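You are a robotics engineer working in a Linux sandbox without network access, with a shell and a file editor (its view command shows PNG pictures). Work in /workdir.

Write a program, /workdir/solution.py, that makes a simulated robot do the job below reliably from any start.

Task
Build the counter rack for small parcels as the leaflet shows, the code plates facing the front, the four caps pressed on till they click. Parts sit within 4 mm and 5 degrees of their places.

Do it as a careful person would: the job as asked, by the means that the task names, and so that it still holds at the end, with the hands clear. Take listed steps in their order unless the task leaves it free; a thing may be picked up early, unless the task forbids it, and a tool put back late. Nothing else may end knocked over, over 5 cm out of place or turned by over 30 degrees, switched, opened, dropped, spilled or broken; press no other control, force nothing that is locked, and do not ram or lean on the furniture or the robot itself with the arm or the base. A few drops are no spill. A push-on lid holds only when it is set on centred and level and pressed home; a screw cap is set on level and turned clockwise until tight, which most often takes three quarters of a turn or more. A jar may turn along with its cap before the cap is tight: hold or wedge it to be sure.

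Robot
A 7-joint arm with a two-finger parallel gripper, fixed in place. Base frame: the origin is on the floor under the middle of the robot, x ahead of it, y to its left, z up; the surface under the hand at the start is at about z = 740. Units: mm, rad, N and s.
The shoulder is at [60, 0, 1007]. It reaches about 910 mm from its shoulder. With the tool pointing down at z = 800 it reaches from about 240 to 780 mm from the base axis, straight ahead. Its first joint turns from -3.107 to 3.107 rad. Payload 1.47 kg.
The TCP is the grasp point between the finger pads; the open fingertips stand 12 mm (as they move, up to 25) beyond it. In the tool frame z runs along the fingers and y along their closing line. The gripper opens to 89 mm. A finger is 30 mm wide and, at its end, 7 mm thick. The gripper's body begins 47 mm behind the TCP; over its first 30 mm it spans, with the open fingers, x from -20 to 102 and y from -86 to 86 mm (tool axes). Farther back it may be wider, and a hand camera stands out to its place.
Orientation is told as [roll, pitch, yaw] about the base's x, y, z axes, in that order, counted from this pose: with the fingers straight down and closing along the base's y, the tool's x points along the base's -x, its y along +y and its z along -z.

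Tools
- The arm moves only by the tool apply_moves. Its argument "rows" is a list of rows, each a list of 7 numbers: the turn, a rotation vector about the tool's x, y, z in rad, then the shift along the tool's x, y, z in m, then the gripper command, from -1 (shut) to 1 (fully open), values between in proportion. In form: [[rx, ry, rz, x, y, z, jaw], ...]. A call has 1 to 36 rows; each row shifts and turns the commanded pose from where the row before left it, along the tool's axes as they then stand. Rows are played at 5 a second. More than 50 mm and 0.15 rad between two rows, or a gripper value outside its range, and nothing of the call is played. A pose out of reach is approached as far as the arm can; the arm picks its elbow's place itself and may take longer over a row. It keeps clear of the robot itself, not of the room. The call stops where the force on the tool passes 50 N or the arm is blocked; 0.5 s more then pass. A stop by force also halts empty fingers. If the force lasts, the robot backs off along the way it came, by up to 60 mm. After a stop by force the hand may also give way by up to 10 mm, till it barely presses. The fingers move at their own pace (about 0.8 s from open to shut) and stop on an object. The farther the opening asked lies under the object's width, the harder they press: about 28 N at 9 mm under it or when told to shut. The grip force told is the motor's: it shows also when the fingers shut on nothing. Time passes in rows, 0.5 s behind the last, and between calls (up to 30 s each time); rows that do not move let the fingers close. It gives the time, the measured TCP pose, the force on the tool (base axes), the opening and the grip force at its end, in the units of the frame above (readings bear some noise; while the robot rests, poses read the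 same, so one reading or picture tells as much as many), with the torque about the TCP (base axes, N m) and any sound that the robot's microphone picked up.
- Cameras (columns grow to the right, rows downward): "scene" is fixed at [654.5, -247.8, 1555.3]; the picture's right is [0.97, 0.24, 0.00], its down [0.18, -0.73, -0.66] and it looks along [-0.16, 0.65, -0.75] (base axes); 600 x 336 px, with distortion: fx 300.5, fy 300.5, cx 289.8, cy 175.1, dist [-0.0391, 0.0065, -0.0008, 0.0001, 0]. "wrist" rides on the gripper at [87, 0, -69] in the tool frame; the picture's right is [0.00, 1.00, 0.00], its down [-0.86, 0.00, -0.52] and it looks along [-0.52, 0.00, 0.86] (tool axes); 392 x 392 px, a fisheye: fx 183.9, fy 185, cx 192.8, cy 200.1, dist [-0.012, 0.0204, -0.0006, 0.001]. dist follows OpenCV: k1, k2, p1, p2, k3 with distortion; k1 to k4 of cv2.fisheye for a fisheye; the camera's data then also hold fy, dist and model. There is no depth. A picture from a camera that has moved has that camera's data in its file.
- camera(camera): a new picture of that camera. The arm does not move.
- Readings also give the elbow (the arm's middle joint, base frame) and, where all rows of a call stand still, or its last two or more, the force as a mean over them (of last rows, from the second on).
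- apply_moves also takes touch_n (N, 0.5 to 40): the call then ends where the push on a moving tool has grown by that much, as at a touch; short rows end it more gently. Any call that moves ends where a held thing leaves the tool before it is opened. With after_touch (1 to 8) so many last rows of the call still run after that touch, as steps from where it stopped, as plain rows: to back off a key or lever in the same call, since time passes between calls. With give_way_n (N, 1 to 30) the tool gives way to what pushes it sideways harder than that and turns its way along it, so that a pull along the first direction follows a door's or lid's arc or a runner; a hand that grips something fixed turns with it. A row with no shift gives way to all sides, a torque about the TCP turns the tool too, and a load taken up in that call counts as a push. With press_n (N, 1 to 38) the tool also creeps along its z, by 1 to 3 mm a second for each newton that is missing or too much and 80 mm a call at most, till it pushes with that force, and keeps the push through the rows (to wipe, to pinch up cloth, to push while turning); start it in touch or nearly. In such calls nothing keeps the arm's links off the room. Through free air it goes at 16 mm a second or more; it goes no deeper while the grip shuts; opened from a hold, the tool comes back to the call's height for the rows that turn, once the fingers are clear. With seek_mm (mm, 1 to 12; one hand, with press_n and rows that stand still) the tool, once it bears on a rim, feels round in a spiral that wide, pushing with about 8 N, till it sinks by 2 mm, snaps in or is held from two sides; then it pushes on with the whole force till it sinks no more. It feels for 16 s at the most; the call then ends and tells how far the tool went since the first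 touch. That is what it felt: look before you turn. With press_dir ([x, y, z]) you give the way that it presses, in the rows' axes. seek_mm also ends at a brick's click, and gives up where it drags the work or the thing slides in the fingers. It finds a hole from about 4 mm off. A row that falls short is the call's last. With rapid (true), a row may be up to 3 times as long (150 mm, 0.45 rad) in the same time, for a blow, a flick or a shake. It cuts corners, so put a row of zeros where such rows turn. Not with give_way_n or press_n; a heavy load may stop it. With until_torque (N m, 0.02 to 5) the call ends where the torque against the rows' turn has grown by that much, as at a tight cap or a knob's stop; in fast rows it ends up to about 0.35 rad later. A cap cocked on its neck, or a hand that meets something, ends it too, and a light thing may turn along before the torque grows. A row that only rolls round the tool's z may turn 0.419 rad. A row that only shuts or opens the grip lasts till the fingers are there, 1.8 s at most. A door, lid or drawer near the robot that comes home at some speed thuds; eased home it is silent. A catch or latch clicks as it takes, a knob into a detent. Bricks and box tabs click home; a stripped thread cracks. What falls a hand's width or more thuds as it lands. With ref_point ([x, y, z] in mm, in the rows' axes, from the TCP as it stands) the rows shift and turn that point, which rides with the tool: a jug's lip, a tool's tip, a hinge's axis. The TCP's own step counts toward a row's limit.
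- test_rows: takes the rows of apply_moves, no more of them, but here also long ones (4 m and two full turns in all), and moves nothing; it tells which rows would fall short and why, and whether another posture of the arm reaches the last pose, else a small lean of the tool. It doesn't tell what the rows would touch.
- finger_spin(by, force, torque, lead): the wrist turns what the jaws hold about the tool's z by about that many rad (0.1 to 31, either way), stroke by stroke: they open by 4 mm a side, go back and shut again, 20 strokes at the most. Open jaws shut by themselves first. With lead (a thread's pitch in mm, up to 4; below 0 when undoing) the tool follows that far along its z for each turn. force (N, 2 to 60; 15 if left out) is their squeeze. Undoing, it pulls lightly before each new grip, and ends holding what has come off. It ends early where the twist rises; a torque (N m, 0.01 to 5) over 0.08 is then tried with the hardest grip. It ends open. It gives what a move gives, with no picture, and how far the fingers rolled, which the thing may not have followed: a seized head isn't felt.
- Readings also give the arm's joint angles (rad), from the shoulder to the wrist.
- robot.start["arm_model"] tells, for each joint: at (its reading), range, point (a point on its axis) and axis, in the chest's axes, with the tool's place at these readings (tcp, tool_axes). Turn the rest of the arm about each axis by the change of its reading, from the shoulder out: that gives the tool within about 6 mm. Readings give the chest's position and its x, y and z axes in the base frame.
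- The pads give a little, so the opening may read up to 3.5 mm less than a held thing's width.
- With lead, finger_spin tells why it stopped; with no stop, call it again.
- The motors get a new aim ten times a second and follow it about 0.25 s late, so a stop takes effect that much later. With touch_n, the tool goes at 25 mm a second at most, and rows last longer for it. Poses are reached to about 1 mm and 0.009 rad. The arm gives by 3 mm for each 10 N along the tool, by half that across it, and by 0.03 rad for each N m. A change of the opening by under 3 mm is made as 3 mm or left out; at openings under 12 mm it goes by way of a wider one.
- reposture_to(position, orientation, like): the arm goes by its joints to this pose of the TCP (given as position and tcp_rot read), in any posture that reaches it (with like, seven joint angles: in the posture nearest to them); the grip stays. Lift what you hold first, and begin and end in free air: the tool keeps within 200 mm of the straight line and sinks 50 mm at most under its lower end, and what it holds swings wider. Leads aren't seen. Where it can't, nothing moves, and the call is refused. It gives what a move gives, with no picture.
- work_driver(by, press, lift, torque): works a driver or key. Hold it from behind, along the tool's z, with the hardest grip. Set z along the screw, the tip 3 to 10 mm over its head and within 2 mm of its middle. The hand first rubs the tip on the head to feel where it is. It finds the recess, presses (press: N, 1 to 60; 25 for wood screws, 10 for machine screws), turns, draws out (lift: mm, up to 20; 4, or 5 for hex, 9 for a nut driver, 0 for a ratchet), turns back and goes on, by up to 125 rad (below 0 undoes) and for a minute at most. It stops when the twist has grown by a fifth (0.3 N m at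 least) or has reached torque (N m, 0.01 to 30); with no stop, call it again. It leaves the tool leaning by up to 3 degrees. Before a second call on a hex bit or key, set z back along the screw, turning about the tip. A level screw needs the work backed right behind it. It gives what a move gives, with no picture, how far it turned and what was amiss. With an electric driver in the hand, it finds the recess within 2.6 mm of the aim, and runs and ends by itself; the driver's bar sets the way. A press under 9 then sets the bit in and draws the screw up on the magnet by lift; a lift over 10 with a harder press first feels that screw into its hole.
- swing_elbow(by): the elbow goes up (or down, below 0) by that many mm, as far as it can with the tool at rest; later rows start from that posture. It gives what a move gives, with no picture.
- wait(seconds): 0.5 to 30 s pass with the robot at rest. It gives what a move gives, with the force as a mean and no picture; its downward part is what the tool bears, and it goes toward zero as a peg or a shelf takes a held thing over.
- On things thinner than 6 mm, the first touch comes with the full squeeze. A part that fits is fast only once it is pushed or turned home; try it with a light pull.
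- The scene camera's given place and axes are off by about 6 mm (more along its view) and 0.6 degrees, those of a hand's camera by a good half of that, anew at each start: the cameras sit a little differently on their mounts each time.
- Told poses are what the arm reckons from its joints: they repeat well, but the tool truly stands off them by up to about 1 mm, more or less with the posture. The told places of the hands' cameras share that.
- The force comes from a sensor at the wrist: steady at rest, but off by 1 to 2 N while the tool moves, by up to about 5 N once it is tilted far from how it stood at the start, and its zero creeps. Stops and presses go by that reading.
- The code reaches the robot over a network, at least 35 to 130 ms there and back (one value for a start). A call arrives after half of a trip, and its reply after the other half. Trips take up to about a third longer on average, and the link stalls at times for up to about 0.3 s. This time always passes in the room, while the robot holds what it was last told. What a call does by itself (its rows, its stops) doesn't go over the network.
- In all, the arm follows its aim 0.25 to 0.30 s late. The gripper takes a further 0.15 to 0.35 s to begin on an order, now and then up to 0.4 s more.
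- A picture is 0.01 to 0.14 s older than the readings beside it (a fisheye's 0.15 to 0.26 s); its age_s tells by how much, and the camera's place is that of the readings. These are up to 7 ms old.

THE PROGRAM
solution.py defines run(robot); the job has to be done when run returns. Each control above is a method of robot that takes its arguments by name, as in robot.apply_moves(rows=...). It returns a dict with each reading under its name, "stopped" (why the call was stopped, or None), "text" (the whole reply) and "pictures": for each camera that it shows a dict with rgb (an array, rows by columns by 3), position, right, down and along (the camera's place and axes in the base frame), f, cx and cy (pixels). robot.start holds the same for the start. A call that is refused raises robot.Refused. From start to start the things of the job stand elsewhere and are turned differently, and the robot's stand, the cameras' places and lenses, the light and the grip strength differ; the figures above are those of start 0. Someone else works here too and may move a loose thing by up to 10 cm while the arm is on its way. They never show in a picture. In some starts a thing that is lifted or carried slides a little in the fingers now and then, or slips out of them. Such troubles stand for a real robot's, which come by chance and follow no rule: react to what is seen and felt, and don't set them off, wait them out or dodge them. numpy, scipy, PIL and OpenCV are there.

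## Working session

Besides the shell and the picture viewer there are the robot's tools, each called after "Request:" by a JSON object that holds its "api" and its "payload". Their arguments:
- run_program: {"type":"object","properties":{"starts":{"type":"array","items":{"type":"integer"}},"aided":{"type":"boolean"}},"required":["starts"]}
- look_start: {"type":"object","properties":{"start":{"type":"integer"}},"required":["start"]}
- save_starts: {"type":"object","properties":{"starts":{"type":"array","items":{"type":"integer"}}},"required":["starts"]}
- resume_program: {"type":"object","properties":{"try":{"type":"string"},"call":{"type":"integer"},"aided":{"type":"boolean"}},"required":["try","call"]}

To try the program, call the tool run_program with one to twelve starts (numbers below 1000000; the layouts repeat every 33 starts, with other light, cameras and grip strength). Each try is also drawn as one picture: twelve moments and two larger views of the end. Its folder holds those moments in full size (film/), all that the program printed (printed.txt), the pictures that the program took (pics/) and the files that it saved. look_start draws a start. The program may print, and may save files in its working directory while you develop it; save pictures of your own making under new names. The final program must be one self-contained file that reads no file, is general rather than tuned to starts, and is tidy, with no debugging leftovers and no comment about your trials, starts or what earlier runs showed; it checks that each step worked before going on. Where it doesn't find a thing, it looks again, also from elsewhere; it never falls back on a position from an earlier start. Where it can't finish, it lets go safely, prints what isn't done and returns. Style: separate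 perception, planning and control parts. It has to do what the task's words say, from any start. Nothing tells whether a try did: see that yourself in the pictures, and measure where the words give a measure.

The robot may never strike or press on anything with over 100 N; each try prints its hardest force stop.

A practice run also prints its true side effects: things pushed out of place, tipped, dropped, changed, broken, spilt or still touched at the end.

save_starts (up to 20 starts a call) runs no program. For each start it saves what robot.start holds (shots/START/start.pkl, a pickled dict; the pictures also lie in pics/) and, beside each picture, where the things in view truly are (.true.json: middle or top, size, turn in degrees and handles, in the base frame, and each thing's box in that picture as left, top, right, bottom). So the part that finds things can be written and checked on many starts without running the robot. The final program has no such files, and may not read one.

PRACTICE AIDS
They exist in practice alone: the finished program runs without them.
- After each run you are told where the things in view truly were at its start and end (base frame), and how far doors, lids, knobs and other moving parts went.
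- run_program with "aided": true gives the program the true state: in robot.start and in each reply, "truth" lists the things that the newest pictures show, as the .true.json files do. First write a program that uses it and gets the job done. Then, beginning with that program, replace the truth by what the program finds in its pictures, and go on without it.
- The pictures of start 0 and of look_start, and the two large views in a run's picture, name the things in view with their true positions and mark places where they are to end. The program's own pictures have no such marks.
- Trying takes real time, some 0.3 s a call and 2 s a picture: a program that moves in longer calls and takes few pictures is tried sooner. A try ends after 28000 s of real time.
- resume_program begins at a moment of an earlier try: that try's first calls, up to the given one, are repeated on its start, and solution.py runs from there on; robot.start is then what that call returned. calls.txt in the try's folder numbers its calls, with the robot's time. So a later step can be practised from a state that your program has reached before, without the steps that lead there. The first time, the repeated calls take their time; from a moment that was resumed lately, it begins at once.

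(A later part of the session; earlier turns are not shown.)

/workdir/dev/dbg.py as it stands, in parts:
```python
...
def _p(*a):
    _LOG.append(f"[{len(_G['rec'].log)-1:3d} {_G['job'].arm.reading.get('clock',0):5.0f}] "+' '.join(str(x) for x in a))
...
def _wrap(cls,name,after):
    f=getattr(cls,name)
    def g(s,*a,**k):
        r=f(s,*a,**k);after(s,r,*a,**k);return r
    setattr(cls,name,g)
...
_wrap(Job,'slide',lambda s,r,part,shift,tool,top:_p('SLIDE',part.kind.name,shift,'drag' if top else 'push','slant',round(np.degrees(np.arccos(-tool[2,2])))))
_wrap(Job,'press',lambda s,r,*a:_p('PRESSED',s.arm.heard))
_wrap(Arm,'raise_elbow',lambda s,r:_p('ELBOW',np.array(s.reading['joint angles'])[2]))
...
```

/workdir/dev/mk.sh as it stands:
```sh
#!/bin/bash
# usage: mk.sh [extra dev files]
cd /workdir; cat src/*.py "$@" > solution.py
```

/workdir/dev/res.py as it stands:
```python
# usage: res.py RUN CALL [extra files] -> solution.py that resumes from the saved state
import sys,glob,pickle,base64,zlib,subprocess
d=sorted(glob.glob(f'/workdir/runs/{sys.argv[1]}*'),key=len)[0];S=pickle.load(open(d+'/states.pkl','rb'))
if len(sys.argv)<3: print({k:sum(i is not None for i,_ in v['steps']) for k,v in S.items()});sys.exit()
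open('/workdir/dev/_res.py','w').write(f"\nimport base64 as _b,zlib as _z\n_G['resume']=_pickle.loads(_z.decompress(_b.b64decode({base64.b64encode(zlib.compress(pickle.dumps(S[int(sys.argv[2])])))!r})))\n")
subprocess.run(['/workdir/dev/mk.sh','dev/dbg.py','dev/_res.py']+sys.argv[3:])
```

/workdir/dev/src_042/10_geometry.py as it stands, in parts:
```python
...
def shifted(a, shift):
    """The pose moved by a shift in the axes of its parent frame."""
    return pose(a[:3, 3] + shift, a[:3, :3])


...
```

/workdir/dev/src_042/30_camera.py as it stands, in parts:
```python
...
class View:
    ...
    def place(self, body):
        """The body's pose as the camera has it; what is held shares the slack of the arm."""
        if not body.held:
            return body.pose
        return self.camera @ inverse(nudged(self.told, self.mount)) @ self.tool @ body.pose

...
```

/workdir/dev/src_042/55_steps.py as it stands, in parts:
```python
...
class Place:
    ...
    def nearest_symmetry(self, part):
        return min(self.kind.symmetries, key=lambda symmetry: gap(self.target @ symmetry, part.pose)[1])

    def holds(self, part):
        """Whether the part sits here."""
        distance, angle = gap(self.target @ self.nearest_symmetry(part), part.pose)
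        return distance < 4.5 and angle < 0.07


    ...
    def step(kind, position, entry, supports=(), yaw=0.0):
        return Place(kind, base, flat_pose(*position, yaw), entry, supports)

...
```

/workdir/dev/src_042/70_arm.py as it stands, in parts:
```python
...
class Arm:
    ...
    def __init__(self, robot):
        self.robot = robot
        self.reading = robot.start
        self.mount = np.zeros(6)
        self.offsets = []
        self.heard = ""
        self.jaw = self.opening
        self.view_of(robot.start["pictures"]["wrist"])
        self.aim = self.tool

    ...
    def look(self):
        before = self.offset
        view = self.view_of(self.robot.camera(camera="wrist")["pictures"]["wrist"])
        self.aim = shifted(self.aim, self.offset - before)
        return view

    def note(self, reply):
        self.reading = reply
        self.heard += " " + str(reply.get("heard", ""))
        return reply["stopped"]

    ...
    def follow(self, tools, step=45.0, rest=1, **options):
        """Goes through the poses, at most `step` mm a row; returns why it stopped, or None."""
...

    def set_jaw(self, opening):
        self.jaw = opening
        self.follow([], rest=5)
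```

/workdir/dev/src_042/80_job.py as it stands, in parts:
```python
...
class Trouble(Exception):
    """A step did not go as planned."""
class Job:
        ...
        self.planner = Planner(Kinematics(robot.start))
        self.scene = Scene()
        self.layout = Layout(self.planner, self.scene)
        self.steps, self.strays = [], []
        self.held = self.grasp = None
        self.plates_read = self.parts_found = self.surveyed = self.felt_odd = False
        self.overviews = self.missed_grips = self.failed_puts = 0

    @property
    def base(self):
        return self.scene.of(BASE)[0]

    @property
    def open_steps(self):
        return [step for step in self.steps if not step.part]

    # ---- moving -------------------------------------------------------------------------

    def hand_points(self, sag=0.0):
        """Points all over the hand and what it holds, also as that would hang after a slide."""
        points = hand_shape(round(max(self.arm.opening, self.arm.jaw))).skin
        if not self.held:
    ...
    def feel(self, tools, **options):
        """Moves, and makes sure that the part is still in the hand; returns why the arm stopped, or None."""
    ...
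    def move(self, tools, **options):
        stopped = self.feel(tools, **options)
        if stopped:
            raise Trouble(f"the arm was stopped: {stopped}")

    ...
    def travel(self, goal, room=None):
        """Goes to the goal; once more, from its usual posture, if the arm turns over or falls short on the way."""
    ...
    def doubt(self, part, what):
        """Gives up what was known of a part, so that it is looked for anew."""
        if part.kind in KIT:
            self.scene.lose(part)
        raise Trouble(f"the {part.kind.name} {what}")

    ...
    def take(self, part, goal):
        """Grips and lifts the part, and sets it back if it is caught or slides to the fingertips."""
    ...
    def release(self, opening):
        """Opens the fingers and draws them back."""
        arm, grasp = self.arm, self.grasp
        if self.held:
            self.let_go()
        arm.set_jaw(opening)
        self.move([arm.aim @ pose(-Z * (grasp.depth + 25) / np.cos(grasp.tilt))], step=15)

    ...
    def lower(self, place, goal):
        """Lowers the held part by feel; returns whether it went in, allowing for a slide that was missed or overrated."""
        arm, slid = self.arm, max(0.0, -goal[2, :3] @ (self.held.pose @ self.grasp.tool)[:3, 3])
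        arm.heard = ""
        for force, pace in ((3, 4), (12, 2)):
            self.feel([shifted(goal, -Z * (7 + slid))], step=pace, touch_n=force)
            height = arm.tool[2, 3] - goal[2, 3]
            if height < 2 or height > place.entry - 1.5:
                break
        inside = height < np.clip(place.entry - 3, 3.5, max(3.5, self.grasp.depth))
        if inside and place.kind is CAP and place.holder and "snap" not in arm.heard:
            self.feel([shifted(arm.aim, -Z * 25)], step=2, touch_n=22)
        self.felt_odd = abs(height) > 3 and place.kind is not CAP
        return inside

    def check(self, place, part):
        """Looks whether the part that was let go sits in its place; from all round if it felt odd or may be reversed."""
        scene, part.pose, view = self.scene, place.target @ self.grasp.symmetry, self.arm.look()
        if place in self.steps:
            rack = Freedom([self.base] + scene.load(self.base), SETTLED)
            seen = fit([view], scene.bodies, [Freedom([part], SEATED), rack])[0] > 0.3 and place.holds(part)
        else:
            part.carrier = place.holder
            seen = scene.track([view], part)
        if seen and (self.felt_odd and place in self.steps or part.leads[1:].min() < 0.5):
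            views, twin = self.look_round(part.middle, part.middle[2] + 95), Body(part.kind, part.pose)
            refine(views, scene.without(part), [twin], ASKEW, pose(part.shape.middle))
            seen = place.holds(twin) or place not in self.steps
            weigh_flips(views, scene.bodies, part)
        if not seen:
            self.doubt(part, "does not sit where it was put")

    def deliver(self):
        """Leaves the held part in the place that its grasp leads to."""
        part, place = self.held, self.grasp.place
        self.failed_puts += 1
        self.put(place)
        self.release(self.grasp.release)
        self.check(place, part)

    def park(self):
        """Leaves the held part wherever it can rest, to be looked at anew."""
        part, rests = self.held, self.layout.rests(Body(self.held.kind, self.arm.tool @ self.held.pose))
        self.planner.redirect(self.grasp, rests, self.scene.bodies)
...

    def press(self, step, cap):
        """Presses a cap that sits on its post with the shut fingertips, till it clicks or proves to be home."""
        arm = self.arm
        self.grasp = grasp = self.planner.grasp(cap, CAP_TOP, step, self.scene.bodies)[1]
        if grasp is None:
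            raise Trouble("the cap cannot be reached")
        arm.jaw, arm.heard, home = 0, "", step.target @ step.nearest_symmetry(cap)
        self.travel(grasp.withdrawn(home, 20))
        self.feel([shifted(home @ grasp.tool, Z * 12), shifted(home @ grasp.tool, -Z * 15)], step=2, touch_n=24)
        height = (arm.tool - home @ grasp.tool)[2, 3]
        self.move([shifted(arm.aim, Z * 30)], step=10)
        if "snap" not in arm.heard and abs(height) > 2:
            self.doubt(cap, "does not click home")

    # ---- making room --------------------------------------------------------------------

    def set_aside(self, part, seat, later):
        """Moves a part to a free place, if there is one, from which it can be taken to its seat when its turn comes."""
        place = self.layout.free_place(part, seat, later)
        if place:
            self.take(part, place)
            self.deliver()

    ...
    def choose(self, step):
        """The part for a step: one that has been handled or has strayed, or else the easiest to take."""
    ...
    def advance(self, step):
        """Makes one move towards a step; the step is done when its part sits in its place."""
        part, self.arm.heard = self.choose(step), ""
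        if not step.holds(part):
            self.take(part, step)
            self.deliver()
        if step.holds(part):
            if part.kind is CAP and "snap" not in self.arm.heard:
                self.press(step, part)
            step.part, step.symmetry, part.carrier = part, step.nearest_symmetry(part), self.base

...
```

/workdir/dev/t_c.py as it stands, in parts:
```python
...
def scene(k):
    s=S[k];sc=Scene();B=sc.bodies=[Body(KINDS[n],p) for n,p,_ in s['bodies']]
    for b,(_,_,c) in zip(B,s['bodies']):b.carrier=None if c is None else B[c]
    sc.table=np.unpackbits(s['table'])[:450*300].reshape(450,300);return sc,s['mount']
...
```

```bash
cd /workdir && python - <<'E'
import sys
sys.path.insert(0,'/workdir/dev'); from ed import sub
sub('70','''        self.heard = ""
        self.jaw = self.opening''','''        self.jaw = self.opening''')
sub('70','''    @property
    def force(self):''','''    @property
    def heard(self):
        return str(self.reading.get("heard", ""))

    @property
    def force(self):''')
sub('70','''        self.reading = reply
        self.heard += " " + str(reply.get("heard", ""))
        return reply["stopped"]''','''        self.reading = reply
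        return reply["stopped"]''')
sub('70','''    def set_jaw(self, opening):''','''    def ease(self):
        """Takes the push off what the tool rests on."""
        height = (self.tool - self.aim)[2, 3]
        if height > 1.5:
            self.follow([shifted(self.aim, Z * height)], step=5)

    def set_jaw(self, opening):''')
sub('80','''        arm.heard = ""
        for force, pace in ((3, 4), (12, 2)):''','''        for force, pace in ((3, 4), (12, 2)):''')
sub('80','''        inside = height < np.clip(place.entry - 3, 3.5, max(3.5, self.grasp.depth))
        if inside and place.kind is CAP and place.holder and "snap" not in arm.heard:
            self.feel([shifted(arm.aim, -Z * 25)], step=2, touch_n=22)
        self.felt_odd = abs(height) > 3 and place.kind is not CAP
        return inside
''','''        arm.ease()
        self.felt_odd = abs(height) > 3 and place.kind is not CAP
        return height < np.clip(place.entry - 3, 3.5, max(3.5, self.grasp.depth))
''')
sub('80','''        scene, part.pose, view = self.scene, place.target @ self.grasp.symmetry, self.arm.look()
''','''        scene, view = self.scene, self.arm.look()
''')
sub('80','''        self.release(self.grasp.release)
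        self.check(place, part)
''','''        self.release(self.grasp.release)
        part.pose = place.target @ self.grasp.symmetry
        if part.kind is CAP and place in self.steps:
            self.press(place, part)
        self.check(place, part)
''')
a=open('/workdir/src/80_job.py').read()
old=a[a.index('    def press(self, step, cap):'):a.index('    # ---- making room')]
sub('80',old,'''    def press(self, step, cap):
        """Presses a cap that sits on its post with the shut fingertips, till it has clicked and a further press is silent."""
        arm, self.grasp = self.arm, None
        grasp = self.planner.grasp(cap, CAP_TOP, step, self.scene.bodies)[1]
        if grasp is None:
            raise Trouble("the cap cannot be reached")
        arm.jaw, home = 0, step.target @ step.nearest_symmetry(cap) @ grasp.tool
        self.travel(shifted(home, Z * 20))
        for _ in range(3):
            self.feel([shifted(home, Z * 10), shifted(home, -Z * 32)], step=2, touch_n=21)
            clicked, height = "snap" in arm.heard, (arm.tool - home)[2, 3]
            self.move([shifted(home, Z * 10)], step=6)
            if not clicked:
                break
        arm.jaw = MAX_OPENING / 2
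        self.move([shifted(home, Z * 25)], step=6)
        if clicked or abs(height) > 2:
            self.doubt(cap, "does not click home")

''')
sub('80','''        part, self.arm.heard = self.choose(step), ""
        if not step.holds(part):
            self.take(part, step)
            self.deliver()
        if step.holds(part):
            if part.kind is CAP and "snap" not in self.arm.heard:
                self.press(step, part)
''','''        part = self.choose(step)
        if not step.holds(part):
            self.take(part, step)
            self.deliver()
        elif part.kind is CAP:
            self.press(step, part)
        if step.holds(part):
''')
E
python - <<'E'
s=open('/workdir/dev/dbg.py').read()
s=s.replace("_wrap(Job,'press',lambda s,r,*a:_p('PRESSED',s.arm.heard))","_wrap(Job,'press',lambda s,r,*a:_p('PRESSED'))")
open('/workdir/dev/dbg.py','w').write(s)
E
dev/mk.sh; python dev/lint.py; python dev/res.py 042_start209; python dev/res.py 042_start206; grep -n "grasp\b" src/80_job.py | grep -n "self.grasp" | wc -l
```

```text
UNUSED G run
attrs never read set()
unknown attrs {'reposture_to', 'Refused', 'swing_elbow', 'default_rng', 'permutation', 'uniform', 'apply_moves', 'choice', 'start'}
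unused local candidates score
unused local candidates score
long []
{40: 1, 57: 2, 74: 3, 91: 4, 108: 5, 125: 6, 142: 7, 159: 8, 177: 9, 194: 10, 211: 11, 228: 12, 245: 13, 262: 14, 279: 15, 298: 16, 316: 17, 335: 18, 355: 18, 376: 19, 378: 19, 379: 19}
{52: 1, 69: 2, 86: 3, 103: 4, 120: 5, 137: 6, 154: 7, 171: 8, 179: 8, 215: 9, 232: 10, 249: 11, 266: 12, 283: 13, 300: 14, 317: 15, 336: 16, 355: 17, 374: 18, 393: 19, 394: 19, 395: 19}
28
```

```bash
cd /workdir && python dev/res.py 042_start209 279
```

```text
(no output)
```

Request:
{"api": "resume_program", "payload": {"try": "042_start209", "call": 279}}

```text
start 209: the program ran to its end; ended at 764 s after 100 calls; force stops 0; side effects: none; picture: runs/046_start209/film.png
truly, at the start (base frame, mm): rack base middle [488.0, 432.0, 762.0], turned -50.0 degrees; rack post middle [343.0, 644.0, 833.0], turned -45.0 degrees; rack post middle [380.0, 607.0, 833.0], turned -45.0 degrees; rack post middle [303.0, 605.0, 833.0], turned -45.0 degrees; rack post middle [340.0, 568.0, 833.0], turned -45.0 degrees; front beam middle [298.0, 261.0, 753.0], turned -51.0 degrees; rear beam middle [395.0, 296.0, 753.0], turned 130.0 degrees; shelf panel middle [121.0, 471.0, 763.0], turned 144.0 degrees; wire back middle [272.0, 756.0, 766.0], turned 58.0 degrees; shelf divider middle [628.0, 277.0, 768.0], turned -45.0 degrees; shelf divider middle [656.0, 249.0, 768.0], turned -45.0 degrees; shelf divider middle [684.0, 221.0, 768.0], turned -45.0 degrees; shelf divider middle [713.0, 192.0, 768.0], turned -45.0 degrees; shelf divider middle [741.0, 164.0, 768.0], turned -45.0 degrees; code plate middle [566.0, 176.0, 763.0], turned -45.0 degrees; code plate middle [640.0, 103.0, 763.0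], turned -45.0 degrees
truly, at the end (base frame, mm): rack base middle [488.0, 433.0, 762.0], turned -50.0 degrees; rack post middle [616.0, 377.0, 843.0], turned -50.0 degrees; rack post middle [455.0, 568.0, 843.0], turned -50.0 degrees; rack post middle [521.0, 297.0, 843.0], turned -50.0 degrees; rack post middle [360.0, 488.0, 843.0], turned -50.0 degrees; front beam middle [439.0, 391.0, 853.0], turned -50.0 degrees; rear beam middle [535.0, 473.0, 853.0], turned 130.0 degrees; shelf panel middle [487.0, 433.0, 865.0], turned 130.0 degrees; wire back middle [535.0, 473.0, 892.0], turned 130.0 degrees; shelf divider middle [524.0, 389.0, 779.0], turned -50.0 degrees; shelf divider middle [463.0, 462.0, 887.0], turned -49.0 degrees; shelf divider middle [512.0, 405.0, 887.0], turned -50.0 degrees; code plate middle [432.0, 385.0, 774.0], turned -50.0 degrees; code plate middle [432.0, 385.0, 861.0], turned -49.0 degrees; post cap middle [360.0, 488.0, 928.0], turned -140.0 degrees; post cap middle [455.0, 568.0, 928.0], turned -49.0 degrees
seated 19 calls 101 cpu 27 troubles []
```

```bash
cd /workdir && grep -v "held cap\|fit#[0-9]* \(base\|post\)\|GRASP\|TOOK\|'step': 5\|'step': 12" $(ls -d runs/046*)/log.txt | cut -c1-190
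```

```text
[  2   566]   fit#0 cap 0.73 (-0.0 -0.3 0.0 | -0.0 0.0 -1.3);
[ 14   589]   follow {'step': 4, 'touch_n': 3} stop: row 5:he force on the tool  left (0.4 -0.6 -10.4 | -0.3 -0.2 -0.2) F [ 0.5 -0.3  0.7] w 23.2 
[ 15   591]   follow {'step': 2, 'touch_n': 12} stop: row 7:he force on the tool  left (1.2 0.0 -10.6 | 0.4 0.6 0.3) F [ 0.3 -0.4  1.4] w 23.2 
[ 15   591] LOWER cap True height 3.6 q [0.8 0.5] 
[ 19   601]   follow {'step': 2, 'touch_n': 21} stop: row 20the force on the tool left (2.3 -1.7 -32.9 | 0.3 0.6 0.1) F [ 0.5 -0.8  2.5] w 0.0 snap
[ 21   606]   follow {'step': 2, 'touch_n': 21} stop: row 15the force on the tool left (2.2 -2.1 -32.9 | 0.2 0.7 0.1) F [ 0.3 -0.3  2. ] w 0.0 
[ 23   608] PRESSED
[ 24   608]   fit#8 cap 0.73 (0.3 -0.0 0.3 | 0.1 0.0 0.0); base 0.75 (0.1 0.0 -0.1 | 0.0 -0.0 0.1);
[ 24   608] SEATED cap (-1.0 0.6 0.4 | -0.1 0.0 -0.0)
[ 26   614]   fit#9 cap 0.73 (0.8 -1.1 0.0 | 0.0 0.0 1.2);
[ 38   638]   follow {'step': 4, 'touch_n': 3} stop: row 5:he force on the tool  left (1.4 -0.1 -8.7 | 0.1 -0.1 -0.1) F [ 0.3 -0.1  0.1] w 23.2 
[ 38   638] LOWER cap True height 1.8 q [0.4 0.4] 
[ 42   649]   follow {'step': 2, 'touch_n': 21} stop: row 22the force on the tool left (8.1 -0.5 -31.0 | 0.3 1.2 0.5) F [ 0.4 -0.2  1.8] w 0.0 snap
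[ 44   655]   follow {'step': 2, 'touch_n': 21} stop: row 19the force on the tool left (8.7 -0.6 -30.8 | 0.3 1.0 -0.0) F [ 0.  -0.1  1.7] w 0.0 
[ 46   658] PRESSED
[ 47   658]   fit#17 cap 0.66 (0.0 0.8 0.4 | 0.0 0.0 0.0); base 0.61 (-0.1 0.0 -0.1 | -0.0 -0.0 -0.1);
[ 47   658] SEATED cap (-0.4 -0.4 0.7 | 0.0 -0.0 0.0)
[ 49   664]   fit#18 cap 0.79 (0.8 -0.2 -0.0 | 0.0 -0.0 -0.6);
[ 61   686]   follow {'step': 4, 'touch_n': 3} stop: row 5:he force on the tool  left (0.1 -0.0 -9.4 | -0.2 0.1 -0.1) F [ 0.3 -0.2  0.7] w 23.2 
[ 62   688]   follow {'step': 2, 'touch_n': 12} stop: None left (2.2 0.0 -8.9 | -0.2 0.5 -0.2) F [ 0.   0.1 11.9] w 23.2 
[ 63   689] LOWER cap True height 1.9 q [ 0.3 -0.1] 
[ 67   699]   follow {'step': 2, 'touch_n': 21} stop: row 20the force on the tool left (3.6 0.5 -32.9 | -0.2 0.6 0.1) F [-0.4 -0.1  2.5] w 0.0 snap
[ 69   704]   follow {'step': 2, 'touch_n': 21} stop: row 16the force on the tool left (3.0 0.1 -33.0 | -0.3 0.9 0.1) F [0.  0.  1.4] w 0.0 
[ 71   707] PRESSED
[ 72   707]   fit#26 cap 0.74 (-0.0 0.8 0.1 | -0.0 0.0 -0.0); base 0.77 (0.0 0.0 -0.1 | -0.0 0.0 -0.0);
[ 72   707] SEATED cap (-0.2 -0.4 0.7 | 0.0 -0.0 0.1)
[ 74   712]   fit#27 cap 0.72 (-1.2 -0.3 0.0 | -0.0 0.0 0.3);
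[ 86   735]   follow {'step': 4, 'touch_n': 3} stop: row 5:he force on the tool  left (1.7 -0.0 -9.1 | -0.1 -0.2 0.1) F [0.1 0.  0.8] w 23.2 
[ 87   737]   follow {'step': 2, 'touch_n': 12} stop: None left (2.9 0.0 -8.3 | -0.1 1.0 -0.3) F [-0.6 -0.7 10.3] w 23.2 
[ 88   738] LOWER cap True height 2.2 q [ 0.1 -0.1] 
[ 92   749]   follow {'step': 2, 'touch_n': 21} stop: row 22the force on the tool left (9.6 0.4 -31.4 | -0.2 1.2 -0.3) F [ 0.2 -0.1  2.5] w 0.0 snap
[ 94   754]   follow {'step': 2, 'touch_n': 21} stop: row 18the force on the tool left (9.3 -0.3 -31.4 | -0.3 1.0 0.3) F [ 0.  -0.5  2.4] w 0.0 
[ 96   757] PRESSED
[ 97   757]   fit#35 cap 0.62 (-0.9 -0.3 0.3 | 0.0 -0.0 0.1); base 0.61 (0.0 0.1 -0.0 | -0.0 0.0 -0.1);
[ 97   757] SEATED cap (-0.8 -0.3 0.6 | 0.0 0.0 0.2)
PRINT The rack is built.
```

```bash
cd /workdir && cat dev/drop.py | head -60; echo "_DROP=dict(p=0.2,kinds=None,seed=3);Job.TURNS_PER_STEP=18" > dev/_cfg.py; dev/mk.sh dev/dbg.py dev/_cfg.py dev/drop.py
```

```text
# ---- forced drops (practice only) ----
_DROP=globals().get('_DROP',dict(p=0.35,kinds=None,seed=0))
_D=dict(armed=False,seen=set())
_travel=Job.travel
def _trav(s,goal,room=None):
    n=len(s.open_steps)
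    if s.held and s.grasp.place in s.steps and n not in _D['seen']:
        _D['seen'].add(n)
        rng=_D.setdefault('rng',np.random.default_rng(int(abs(s.base.pose[0,3])/7)+_DROP['seed']))
        if rng.random()<_DROP['p'] and (not _DROP['kinds'] or any(k in s.held.kind.name for k in _DROP['kinds'])):_D['armed']=True
    try:return _travel(s,goal,room)
    finally:_D['armed']=False
Job.travel=_trav
_ga=_Rec.__getattr__
def _ga2(s,name):
    f=_ga(s,name)
    if name!='apply_moves' or not _D['armed']:return f
    def call(rows,**kw):
        _D['armed']=False;j=_G['job'];k=int(_D['rng'].integers(0,max(1,len(rows)-3)))
        rows=[list(r) for r in rows[:k+3]]
        for r in rows[k:]:r[6]=float(np.clip(2*(j.grasp.grip.width+10)/89-1,-1,1))
        f(rows=rows,**kw);r=dict(f(rows=[[0]*6+[rows[-1][6]]]*2+[[0]*6+[-1]]*5))
        r['stopped']='the held thing left the tool';_p('FORCED DROP',j.held.kind.name,np.array(r['position']))
        return r
    return call
_Rec.__getattr__=_ga2
```

Request:
{"api": "run_program", "payload": {"starts": [1,45,9,13,17,22,26,30]}}

```text
start 1: the program ran to its end; ended at 2578 s after 1041 calls; force stops 0; side effects: none; picture: runs/047_start1/film.png
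truly, at the start (base frame, mm): rack base middle [529.0, 441.0, 762.0], turned -55.0 degrees; rack post middle [378.0, 680.0, 833.0], turned -45.0 degrees; rack post middle [415.0, 643.0, 833.0], turned -45.0 degrees; rack post middle [339.0, 640.0, 833.0], turned -45.0 degrees; rack post middle [375.0, 603.0, 833.0], turned -45.0 degrees; front beam middle [362.0, 284.0, 753.0], turned 142.0 degrees; rear beam middle [363.0, 391.0, 753.0], turned 128.0 degrees; shelf panel middle [214.0, 560.0, 764.0], turned 45.0 degrees; wire back middle [143.0, 658.0, 766.0], turned 51.0 degrees; shelf divider middle [663.0, 313.0, 768.0], turned -45.0 degrees; shelf divider middle [692.0, 284.0, 768.0], turned -45.0 degrees; shelf divider middle [720.0, 256.0, 768.0], turned -45.0 degrees; shelf divider middle [748.0, 228.0, 768.0], turned -45.0 degrees; shelf divider middle [776.0, 199.0, 768.0], turned -45.0 degrees; code plate middle [602.0, 211.0, 763.0], turned -45.0 degrees; code plate middle [675.0, 138.0, 763.0], turned -45.0 degrees
truly, at the end (base frame, mm): rack base middle [504.0, 415.0, 762.0], turned -55.0 degrees; rack post middle [626.0, 348.0, 843.0], turned -55.0 degrees; rack post middle [535.0, 217.0, 779.0], turned -71.0 degrees; rack post middle [484.0, 553.0, 843.0], turned -55.0 degrees; rack post middle [433.0, 432.0, 851.0], turned -68.0 degrees; front beam middle [532.0, 333.0, 839.0], turned -68.0 degrees; rear beam middle [555.0, 450.0, 853.0], turned 125.0 degrees; shelf panel middle [490.0, 394.0, 811.0], turned -52.0 degrees; wire back middle [556.0, 450.0, 892.0], turned 125.0 degrees; shelf divider middle [473.0, 460.0, 779.0], turned -55.0 degrees; shelf divider middle [537.0, 368.0, 779.0], turned -55.0 degrees; shelf divider middle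 [475.0, 426.0, 839.0], turned -52.0 degrees; shelf divider middle [509.0, 392.0, 817.0], turned 128.0 degrees; code plate middle [445.0, 373.0, 774.0], turned -55.0 degrees; code plate middle [537.0, 331.0, 849.0], turned -68.0 degrees; post cap middle [508.0, 446.0, 890.0], turned 112.0 degrees
seated 17 calls 1042 cpu 956 troubles ['divider slipped out of the fingers*1', 'slid post 36*1', 'rear beam slipped out of the finge*1', 'purple code plate slipped out of t*1', 'posture*2', 'cap does not click home*3', 'base is not where it was seen*5', 'cap was put by*5', 'cap had to be slid*5']

start 45: the program ran to its end; ended at 1580 s after 477 calls; force stops 0; side effects: none; picture: runs/047_start45/film.png
truly, at the start (base frame, mm): rack base middle [485.0, 420.0, 762.0], turned -41.0 degrees; rack post middle [343.0, 644.0, 833.0], turned -45.0 degrees; rack post middle [380.0, 607.0, 833.0], turned -45.0 degrees; rack post middle [303.0, 605.0, 833.0], turned -45.0 degrees; rack post middle [340.0, 568.0, 833.0], turned -45.0 degrees; front beam middle [350.0, 251.0, 753.0], turned -45.0 degrees; rear beam middle [387.0, 315.0, 753.0], turned 139.0 degrees; shelf panel middle [215.0, 488.0, 762.0], turned -123.0 degrees; wire back middle [195.0, 692.0, 766.0], turned 55.0 degrees; shelf divider middle [628.0, 277.0, 768.0], turned -45.0 degrees; shelf divider middle [656.0, 249.0, 768.0], turned -45.0 degrees; shelf divider middle [684.0, 221.0, 768.0], turned -45.0 degrees; shelf divider middle [713.0, 192.0, 768.0], turned -45.0 degrees; shelf divider middle [741.0, 164.0, 768.0], turned -45.0 degrees; code plate middle [566.0, 176.0, 763.0], turned -45.0 degrees; code plate middle [640.0, 103.0, 763.0], turned -45.0 degrees
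truly, at the end (base frame, mm): rack base middle [485.0, 420.0, 762.0], turned -41.0 degrees; rack post middle [343.0, 644.0, 833.0], turned -45.0 degrees; rack post middle [380.0, 607.0, 833.0], turned -45.0 degrees; rack post middle [303.0, 605.0, 833.0], turned -45.0 degrees; rack post middle [340.0, 568.0, 833.0], turned -45.0 degrees; front beam middle [350.0, 251.0, 753.0], turned -45.0 degrees; rear beam middle [387.0, 315.0, 753.0], turned 139.0 degrees; shelf panel middle [215.0, 488.0, 762.0], turned -123.0 degrees; wire back middle [195.0, 692.0, 766.0], turned 55.0 degrees; shelf divider middle [607.0, 313.0, 750.0], turned -45.0 degrees; shelf divider middle [656.0, 249.0, 768.0], turned -45.0 degrees; shelf divider middle [684.0, 221.0, 768.0], turned -45.0 degrees; shelf divider middle [713.0, 192.0, 768.0], turned -45.0 degrees; shelf divider middle [741.0, 164.0, 768.0], turned -45.0 degrees; code plate middle [436.0, 364.0, 774.0], turned -41.0 degrees; code plate middle [640.0, 103.0, 763.0], turned -45.0 degrees
seated 1 calls 478 cpu 1331 troubles ['divider slipped out of the fingers*2', 'posture*1', 'divider had to be slid*16']

start 9: the program ran to its end; ended at 2989 s after 996 calls; force stops 0; side effects: none; picture: runs/047_start9/film.png
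truly, at the start (base frame, mm): rack base middle [501.0, 376.0, 762.0], turned -45.0 degrees; rack post middle [378.0, 609.0, 833.0], turned -45.0 degrees; rack post middle [415.0, 572.0, 833.0], turned -45.0 degrees; rack post middle [339.0, 569.0, 833.0], turned -45.0 degrees; rack post middle [375.0, 532.0, 833.0], turned -45.0 degrees; front beam middle [358.0, 199.0, 753.0], turned -62.0 degrees; rear beam middle [405.0, 280.0, 753.0], turned 135.0 degrees; shelf panel middle [214.0, 489.0, 764.0], turned 45.0 degrees; wire back middle [156.0, 605.0, 766.0], turned -131.0 degrees; shelf divider middle [663.0, 242.0, 768.0], turned -45.0 degrees; shelf divider middle [692.0, 214.0, 768.0], turned -45.0 degrees; shelf divider middle [720.0, 185.0, 768.0], turned -45.0 degrees; shelf divider middle [748.0, 157.0, 768.0], turned -45.0 degrees; shelf divider middle [776.0, 129.0, 768.0], turned -45.0 degrees; code plate middle [602.0, 141.0, 763.0], turned -45.0 degrees; code plate middle [675.0, 67.0, 763.0], turned -45.0 degrees
truly, at the end (base frame, mm): rack base middle [501.0, 376.0, 762.0], turned -45.0 degrees; rack post middle [632.0, 331.0, 844.0], turned -45.0 degrees; rack post middle [545.0, 244.0, 843.0], turned -45.0 degrees; rack post middle [456.0, 508.0, 844.0], turned -45.0 degrees; rack post middle [368.0, 421.0, 843.0], turned -45.0 degrees; front beam middle [455.0, 331.0, 853.0], turned -45.0 degrees; rear beam middle [543.0, 419.0, 853.0], turned 135.0 degrees; shelf panel middle [500.0, 376.0, 865.0], turned -45.0 degrees; wire back middle [544.0, 419.0, 892.0], turned -45.0 degrees; shelf divider middle [500.0, 375.0, 779.0], turned -45.0 degrees; shelf divider middle [540.0, 337.0, 779.0], turned -45.0 degrees; shelf divider middle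 [475.0, 402.0, 887.0], turned -45.0 degrees; shelf divider middle [527.0, 350.0, 887.0], turned -45.0 degrees; code plate middle [450.0, 325.0, 774.0], turned -45.0 degrees; code plate middle [449.0, 324.0, 861.0], turned -45.0 degrees; post cap middle [603.0, 320.0, 768.0], turned -110.0 degrees
seated 15 calls 997 cpu 1226 troubles ['post slipped out of the fingers*1', 'rear beam does not sit where it wa*1', 'front beam slipped out of the fing*1', 'posture*1', 'purple code plate slipped out of t*1', 'wire back slipped out of the finge*1', 'cap slipped out of the fingers*1', 'cap cannot be gripped where it is*17']

start 13: the program ran to its end; ended at 1152 s after 527 calls; force stops 0; side effects: none; picture: runs/047_start13/film.png
truly, at the start (base frame, mm): rack base middle [448.0, 423.0, 762.0], turned -48.0 degrees; rack post middle [343.0, 644.0, 833.0], turned -45.0 degrees; rack post middle [380.0, 607.0, 833.0], turned -45.0 degrees; rack post middle [303.0, 605.0, 833.0], turned -45.0 degrees; rack post middle [340.0, 568.0, 833.0], turned -45.0 degrees; front beam middle [339.0, 258.0, 753.0], turned -48.0 degrees; rear beam middle [382.0, 304.0, 753.0], turned 130.0 degrees; shelf panel middle [215.0, 637.0, 759.0], turned 45.0 degrees; wire back middle [157.0, 728.0, 766.0], turned -139.0 degrees; shelf divider middle [628.0, 277.0, 768.0], turned -45.0 degrees; shelf divider middle [656.0, 249.0, 768.0], turned -45.0 degrees; shelf divider middle [684.0, 221.0, 768.0], turned -45.0 degrees; shelf divider middle [713.0, 192.0, 768.0], turned -45.0 degrees; shelf divider middle [741.0, 164.0, 768.0], turned -45.0 degrees; code plate middle [566.0, 176.0, 763.0], turned -45.0 degrees; code plate middle [640.0, 103.0, 763.0], turned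 -45.0 degrees
truly, at the end (base frame, mm): rack base middle [448.0, 423.0, 762.0], turned -48.0 degrees; rack post middle [578.0, 372.0, 843.0], turned -48.0 degrees; rack post middle [411.0, 558.0, 843.0], turned -48.0 degrees; rack post middle [486.0, 289.0, 843.0], turned -48.0 degrees; rack post middle [318.0, 475.0, 843.0], turned -48.0 degrees; front beam middle [401.0, 380.0, 853.0], turned -48.0 degrees; rear beam middle [494.0, 465.0, 853.0], turned 132.0 degrees; shelf panel middle [448.0, 424.0, 865.0], turned -48.0 degrees; wire back middle [494.0, 465.0, 892.0], turned -48.0 degrees; shelf divider middle [422.0, 452.0, 887.0], turned -48.0 degrees; shelf divider middle [474.0, 396.0, 887.0], turned -48.0 degrees; code plate middle [394.0, 374.0, 774.0], turned -48.0 degrees; code plate middle [394.0, 374.0, 861.0], turned -48.0 degrees; post cap middle [411.0, 558.0, 928.0], turned 132.0 degrees; post cap middle [486.0, 289.0, 928.0], turned -48.0 degrees; post cap middle [318.0, 475.0, 928.0], turned -48.0 degrees
seated 19 calls 528 cpu 315 troubles ['divider slipped out of the fingers*1', 'posture*1', 'post slipped out of the fingers*1', 'shelf panel slipped out of the fin*1', 'slid shelf panel 6*1', 'cap slipped out of the fingers*1']

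start 17: the program ran to its end; ended at 3398 s after 1189 calls; force stops 0; side effects: none; picture: runs/047_start17/film.png
truly, at the start (base frame, mm): rack base middle [380.0, 397.0, 762.0], turned -47.0 degrees; rack post middle [272.0, 644.0, 833.0], turned -45.0 degrees; rack post middle [309.0, 607.0, 833.0], turned -45.0 degrees; rack post middle [233.0, 605.0, 833.0], turned -45.0 degrees; rack post middle [269.0, 568.0, 833.0], turned -45.0 degrees; front beam middle [241.0, 284.0, 753.0], turned -49.0 degrees; rear beam middle [302.0, 308.0, 753.0], turned 135.0 degrees; shelf panel middle [107.0, 525.0, 764.0], turned 45.0 degrees; wire back middle [102.0, 675.0, 766.0], turned 39.0 degrees; shelf divider middle [557.0, 277.0, 768.0], turned -45.0 degrees; shelf divider middle [585.0, 249.0, 768.0], turned -45.0 degrees; shelf divider middle [614.0, 221.0, 768.0], turned -45.0 degrees; shelf divider middle [642.0, 192.0, 768.0], turned -45.0 degrees; shelf divider middle [670.0, 164.0, 768.0], turned -45.0 degrees; code plate middle [496.0, 176.0, 763.0], turned -45.0 degrees; code plate middle [569.0, 103.0, 763.0], turned -45.0 degrees
truly, at the end (base frame, mm): rack base middle [380.0, 397.0, 762.0], turned -47.0 degrees; rack post middle [510.0, 347.0, 843.0], turned -47.0 degrees; rack post middle [419.0, 263.0, 843.0], turned -47.0 degrees; rack post middle [340.0, 530.0, 843.0], turned 133.0 degrees; rack post middle [249.0, 446.0, 843.0], turned -47.0 degrees; front beam middle [333.0, 353.0, 853.0], turned -47.0 degrees; rear beam middle [424.0, 439.0, 853.0], turned 133.0 degrees; shelf panel middle [379.0, 398.0, 865.0], turned -47.0 degrees; wire back middle [425.0, 438.0, 892.0], turned 133.0 degrees; shelf divider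 middle [341.0, 438.0, 779.0], turned -47.0 degrees; shelf divider middle [380.0, 397.0, 779.0], turned -47.0 degrees; shelf divider middle [419.0, 356.0, 779.0], turned -47.0 degrees; shelf divider middle [353.0, 425.0, 887.0], turned -47.0 degrees; shelf divider middle [406.0, 370.0, 887.0], turned -47.0 degrees; code plate middle [326.0, 346.0, 774.0], turned -47.0 degrees; code plate middle [326.0, 346.0, 861.0], turned -47.0 degrees
seated 15 calls 1190 cpu 1256 troubles ['divider slipped out of the fingers*2', 'divider had to be slid*1', 'posture*5', 'divider is not where it was seen*2', 'post slipped out of the fingers*1', 'slid post 11*1', 'front beam slipped out of the fing*1', 'slid shelf panel 7*1', 'slid divider 7*1', 'cap slipped out of the fingers*1', 'p was not found*9', 'cap cannot be gripped where it is*8']

start 22: the program ran to its end; ended at 3914 s after 1350 calls; force stops 0; side effects: none; picture: runs/047_start22/film.png
truly, at the start (base frame, mm): rack base middle [492.0, 403.0, 762.0], turned -56.0 degrees; rack post middle [343.0, 644.0, 833.0], turned -45.0 degrees; rack post middle [380.0, 607.0, 833.0], turned -45.0 degrees; rack post middle [303.0, 605.0, 833.0], turned -45.0 degrees; rack post middle [340.0, 568.0, 833.0], turned -45.0 degrees; front beam middle [326.0, 279.0, 753.0], turned -40.0 degrees; rear beam middle [369.0, 316.0, 753.0], turned 135.0 degrees; shelf panel middle [191.0, 479.0, 763.0], turned 56.0 degrees; wire back middle [180.0, 717.0, 766.0], turned -130.0 degrees; shelf divider middle [628.0, 277.0, 768.0], turned -45.0 degrees; shelf divider middle [656.0, 249.0, 768.0], turned -45.0 degrees; shelf divider middle [684.0, 221.0, 768.0], turned -45.0 degrees; shelf divider middle [713.0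, 192.0, 768.0], turned -45.0 degrees; shelf divider middle [741.0, 164.0, 768.0], turned -45.0 degrees; code plate middle [566.0, 176.0, 763.0], turned -45.0 degrees; code plate middle [640.0, 103.0, 763.0], turned -45.0 degrees
truly, at the end (base frame, mm): rack base middle [492.0, 403.0, 762.0], turned -56.0 degrees; rack post middle [614.0, 334.0, 843.0], turned -57.0 degrees; rack post middle [474.0, 541.0, 843.0], turned -56.0 degrees; rack post middle [363.0, 176.0, 753.0], turned 4.0 degrees; rack post middle [291.0, 417.0, 756.0], turned -90.0 degrees; front beam middle [284.0, 292.0, 755.0], turned -87.0 degrees; rear beam middle [544.0, 438.0, 853.0], turned 124.0 degrees; shelf panel middle [479.0, 367.0, 811.0], turned 141.0 degrees; wire back middle [544.0, 438.0, 892.0], turned -56.0 degrees; shelf divider middle [460.0, 451.0, 779.0], turned -56.0 degrees; shelf divider middle [459.0, 405.0, 839.0], turned -39.0 degrees; shelf divider middle [491.0, 385.0, 811.0], turned -91.0 degrees; code plate middle [431.0, 361.0, 774.0], turned -57.0 degrees; code plate middle [254.0, 287.0, 742.0], turned -63.0 degrees; post cap middle [451.0, 142.0, 747.0], turned -36.0 degrees; post cap middle [451.0, 474.0, 768.0], turned 66.0 degrees
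seated 15 calls 1349 cpu 1918 troubles ['slid post 27*1', 'post slipped out of the fingers*3', 'front beam slipped out of the fing*1', 'divider slipped out of the fingers*2', 'divider had to be slid*1', 'divider does not sit where it was *1', 'posture*8', 'cap does not click home*2', 'base is not where it was seen*1', 'cap does not sit where it was put*1', 'cap cannot be gripped where it is*10', 'p was not found*4']

start 26: the program ran to its end; ended at 2011 s after 728 calls; force stops 0; side effects: rack front on the floor; picture: runs/047_start26/film.png
truly, at the start (base frame, mm): rack base middle [436.0, 390.0, 762.0], turned -37.0 degrees; rack post middle [308.0, 609.0, 833.0], turned -45.0 degrees; rack post middle [344.0, 572.0, 833.0], turned -45.0 degrees; rack post middle [268.0, 569.0, 833.0], turned -45.0 degrees; rack post middle [305.0, 532.0, 833.0], turned -45.0 degrees; front beam middle [241.0, 244.0, 753.0], turned -32.0 degrees; rear beam middle [308.0, 313.0, 753.0], turned 140.0 degrees; shelf panel middle [143.0, 489.0, 764.0], turned 45.0 degrees; wire back middle [80.0, 617.0, 766.0], turned 44.0 degrees; shelf divider middle [593.0, 242.0, 768.0], turned -45.0 degrees; shelf divider middle [621.0, 214.0, 768.0], turned -45.0 degrees; shelf divider middle [649.0, 185.0, 768.0], turned -45.0 degrees; shelf divider middle [677.0, 157.0, 768.0], turned -45.0 degrees; shelf divider middle [706.0, 129.0, 768.0], turned -45.0 degrees; code plate middle [531.0, 141.0, 763.0], turned -45.0 degrees; code plate middle [605.0, 67.0, 763.0], turned -45.0 degrees
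truly, at the end (base frame, mm): rack base middle [435.0, 390.0, 762.0], turned -37.0 degrees; rack post middle [572.0, 365.0, 843.0], turned 53.0 degrees; rack post middle [373.0, 515.0, 843.0], turned -37.0 degrees; rack post middle [498.0, 265.0, 843.0], turned -37.0 degrees; rack post middle [298.0, 416.0, 843.0], turned -37.0 degrees; front beam middle [147.0, 365.0, 15.0], turned 151.0 degrees; rear beam middle [473.0, 440.0, 853.0], turned 143.0 degrees; shelf panel middle [143.0, 489.0, 764.0], turned 45.0 degrees; wire back middle [80.0, 617.0, 766.0], turned 44.0 degrees; shelf divider middle [391.0, 424.0, 779.0], turned -37.0 degrees; shelf divider middle [435.0, 391.0, 779.0], turned -37.0 degrees; shelf divider middle [480.0, 357.0, 779.0], turned -37.0 degrees; shelf divider middle [677.0, 157.0, 768.0], turned -45.0 degrees; shelf divider middle [706.0, 129.0, 768.0], turned -45.0 degrees; code plate middle [392.0, 331.0, 774.0], turned -37.0 degrees; code plate middle [605.0, 67.0, 763.0], turned -45.0 degrees
seated 9 calls 729 cpu 730 troubles ['green code plate slipped out of th*1', 'post slipped out of the fingers*2', 'post had to be slid*1', 'slid post 6*1', 'rear beam is not where it was seen*1', 'front beam slipped out of the fing*1', 'ont beam was not found*17']

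start 30: the program ran to its end; ended at 2355 s after 831 calls; force stops 0; side effects: none; picture: runs/047_start30/film.png
truly, at the start (base frame, mm): rack base middle [491.0, 397.0, 762.0], turned 144.0 degrees; rack post middle [343.0, 644.0, 833.0], turned -45.0 degrees; rack post middle [380.0, 607.0, 833.0], turned -45.0 degrees; rack post middle [303.0, 605.0, 833.0], turned -45.0 degrees; rack post middle [340.0, 568.0, 833.0], turned -45.0 degrees; front beam middle [331.0, 261.0, 753.0], turned -48.0 degrees; rear beam middle [370.0, 308.0, 753.0], turned 139.0 degrees; shelf panel middle [178.0, 525.0, 764.0], turned 45.0 degrees; wire back middle [79.0, 631.0, 766.0], turned -113.0 degrees; shelf divider middle [628.0, 277.0, 768.0], turned -45.0 degrees; shelf divider middle [656.0, 249.0, 768.0], turned -45.0 degrees; shelf divider middle [684.0, 221.0, 768.0], turned -45.0 degrees; shelf divider middle [713.0, 192.0, 768.0], turned -45.0 degrees; shelf divider middle [741.0, 164.0, 768.0], turned -45.0 degrees; code plate middle [566.0, 176.0, 763.0], turned -45.0 degrees; code plate middle [640.0, 103.0, 763.0], turned -45.0 degrees
truly, at the end (base frame, mm): rack base middle [491.0, 397.0, 762.0], turned 144.0 degrees; rack post middle [354.0, 420.0, 843.0], turned -36.0 degrees; rack post middle [426.0, 521.0, 843.0], turned -36.0 degrees; rack post middle [556.0, 273.0, 843.0], turned -36.0 degrees; rack post middle [629.0, 374.0, 843.0], turned -36.0 degrees; front beam middle [528.0, 449.0, 853.0], turned 144.0 degrees; rear beam middle [454.0, 347.0, 853.0], turned -36.0 degrees; shelf panel middle [491.0, 398.0, 865.0], turned -36.0 degrees; wire back middle [79.0, 631.0, 766.0], turned -113.0 degrees; shelf divider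 middle [536.0, 364.0, 779.0], turned -36.0 degrees; shelf divider middle [491.0, 397.0, 779.0], turned -36.0 degrees; shelf divider middle [445.0, 430.0, 779.0], turned -36.0 degrees; shelf divider middle [521.0, 375.0, 887.0], turned -36.0 degrees; shelf divider middle [492.0, 405.0, 865.0], turned -126.0 degrees; code plate middle [535.0, 458.0, 861.0], turned 144.0 degrees; post cap middle [507.0, 139.0, 747.0], turned -55.0 degrees
seated 13 calls 832 cpu 1960 troubles ['post slipped out of the fingers*2', 'front beam slipped out of the fing*1', 'divider slipped out of the fingers*2', 'divider did not come between the f*2', 'divider had to be slid*15']
```

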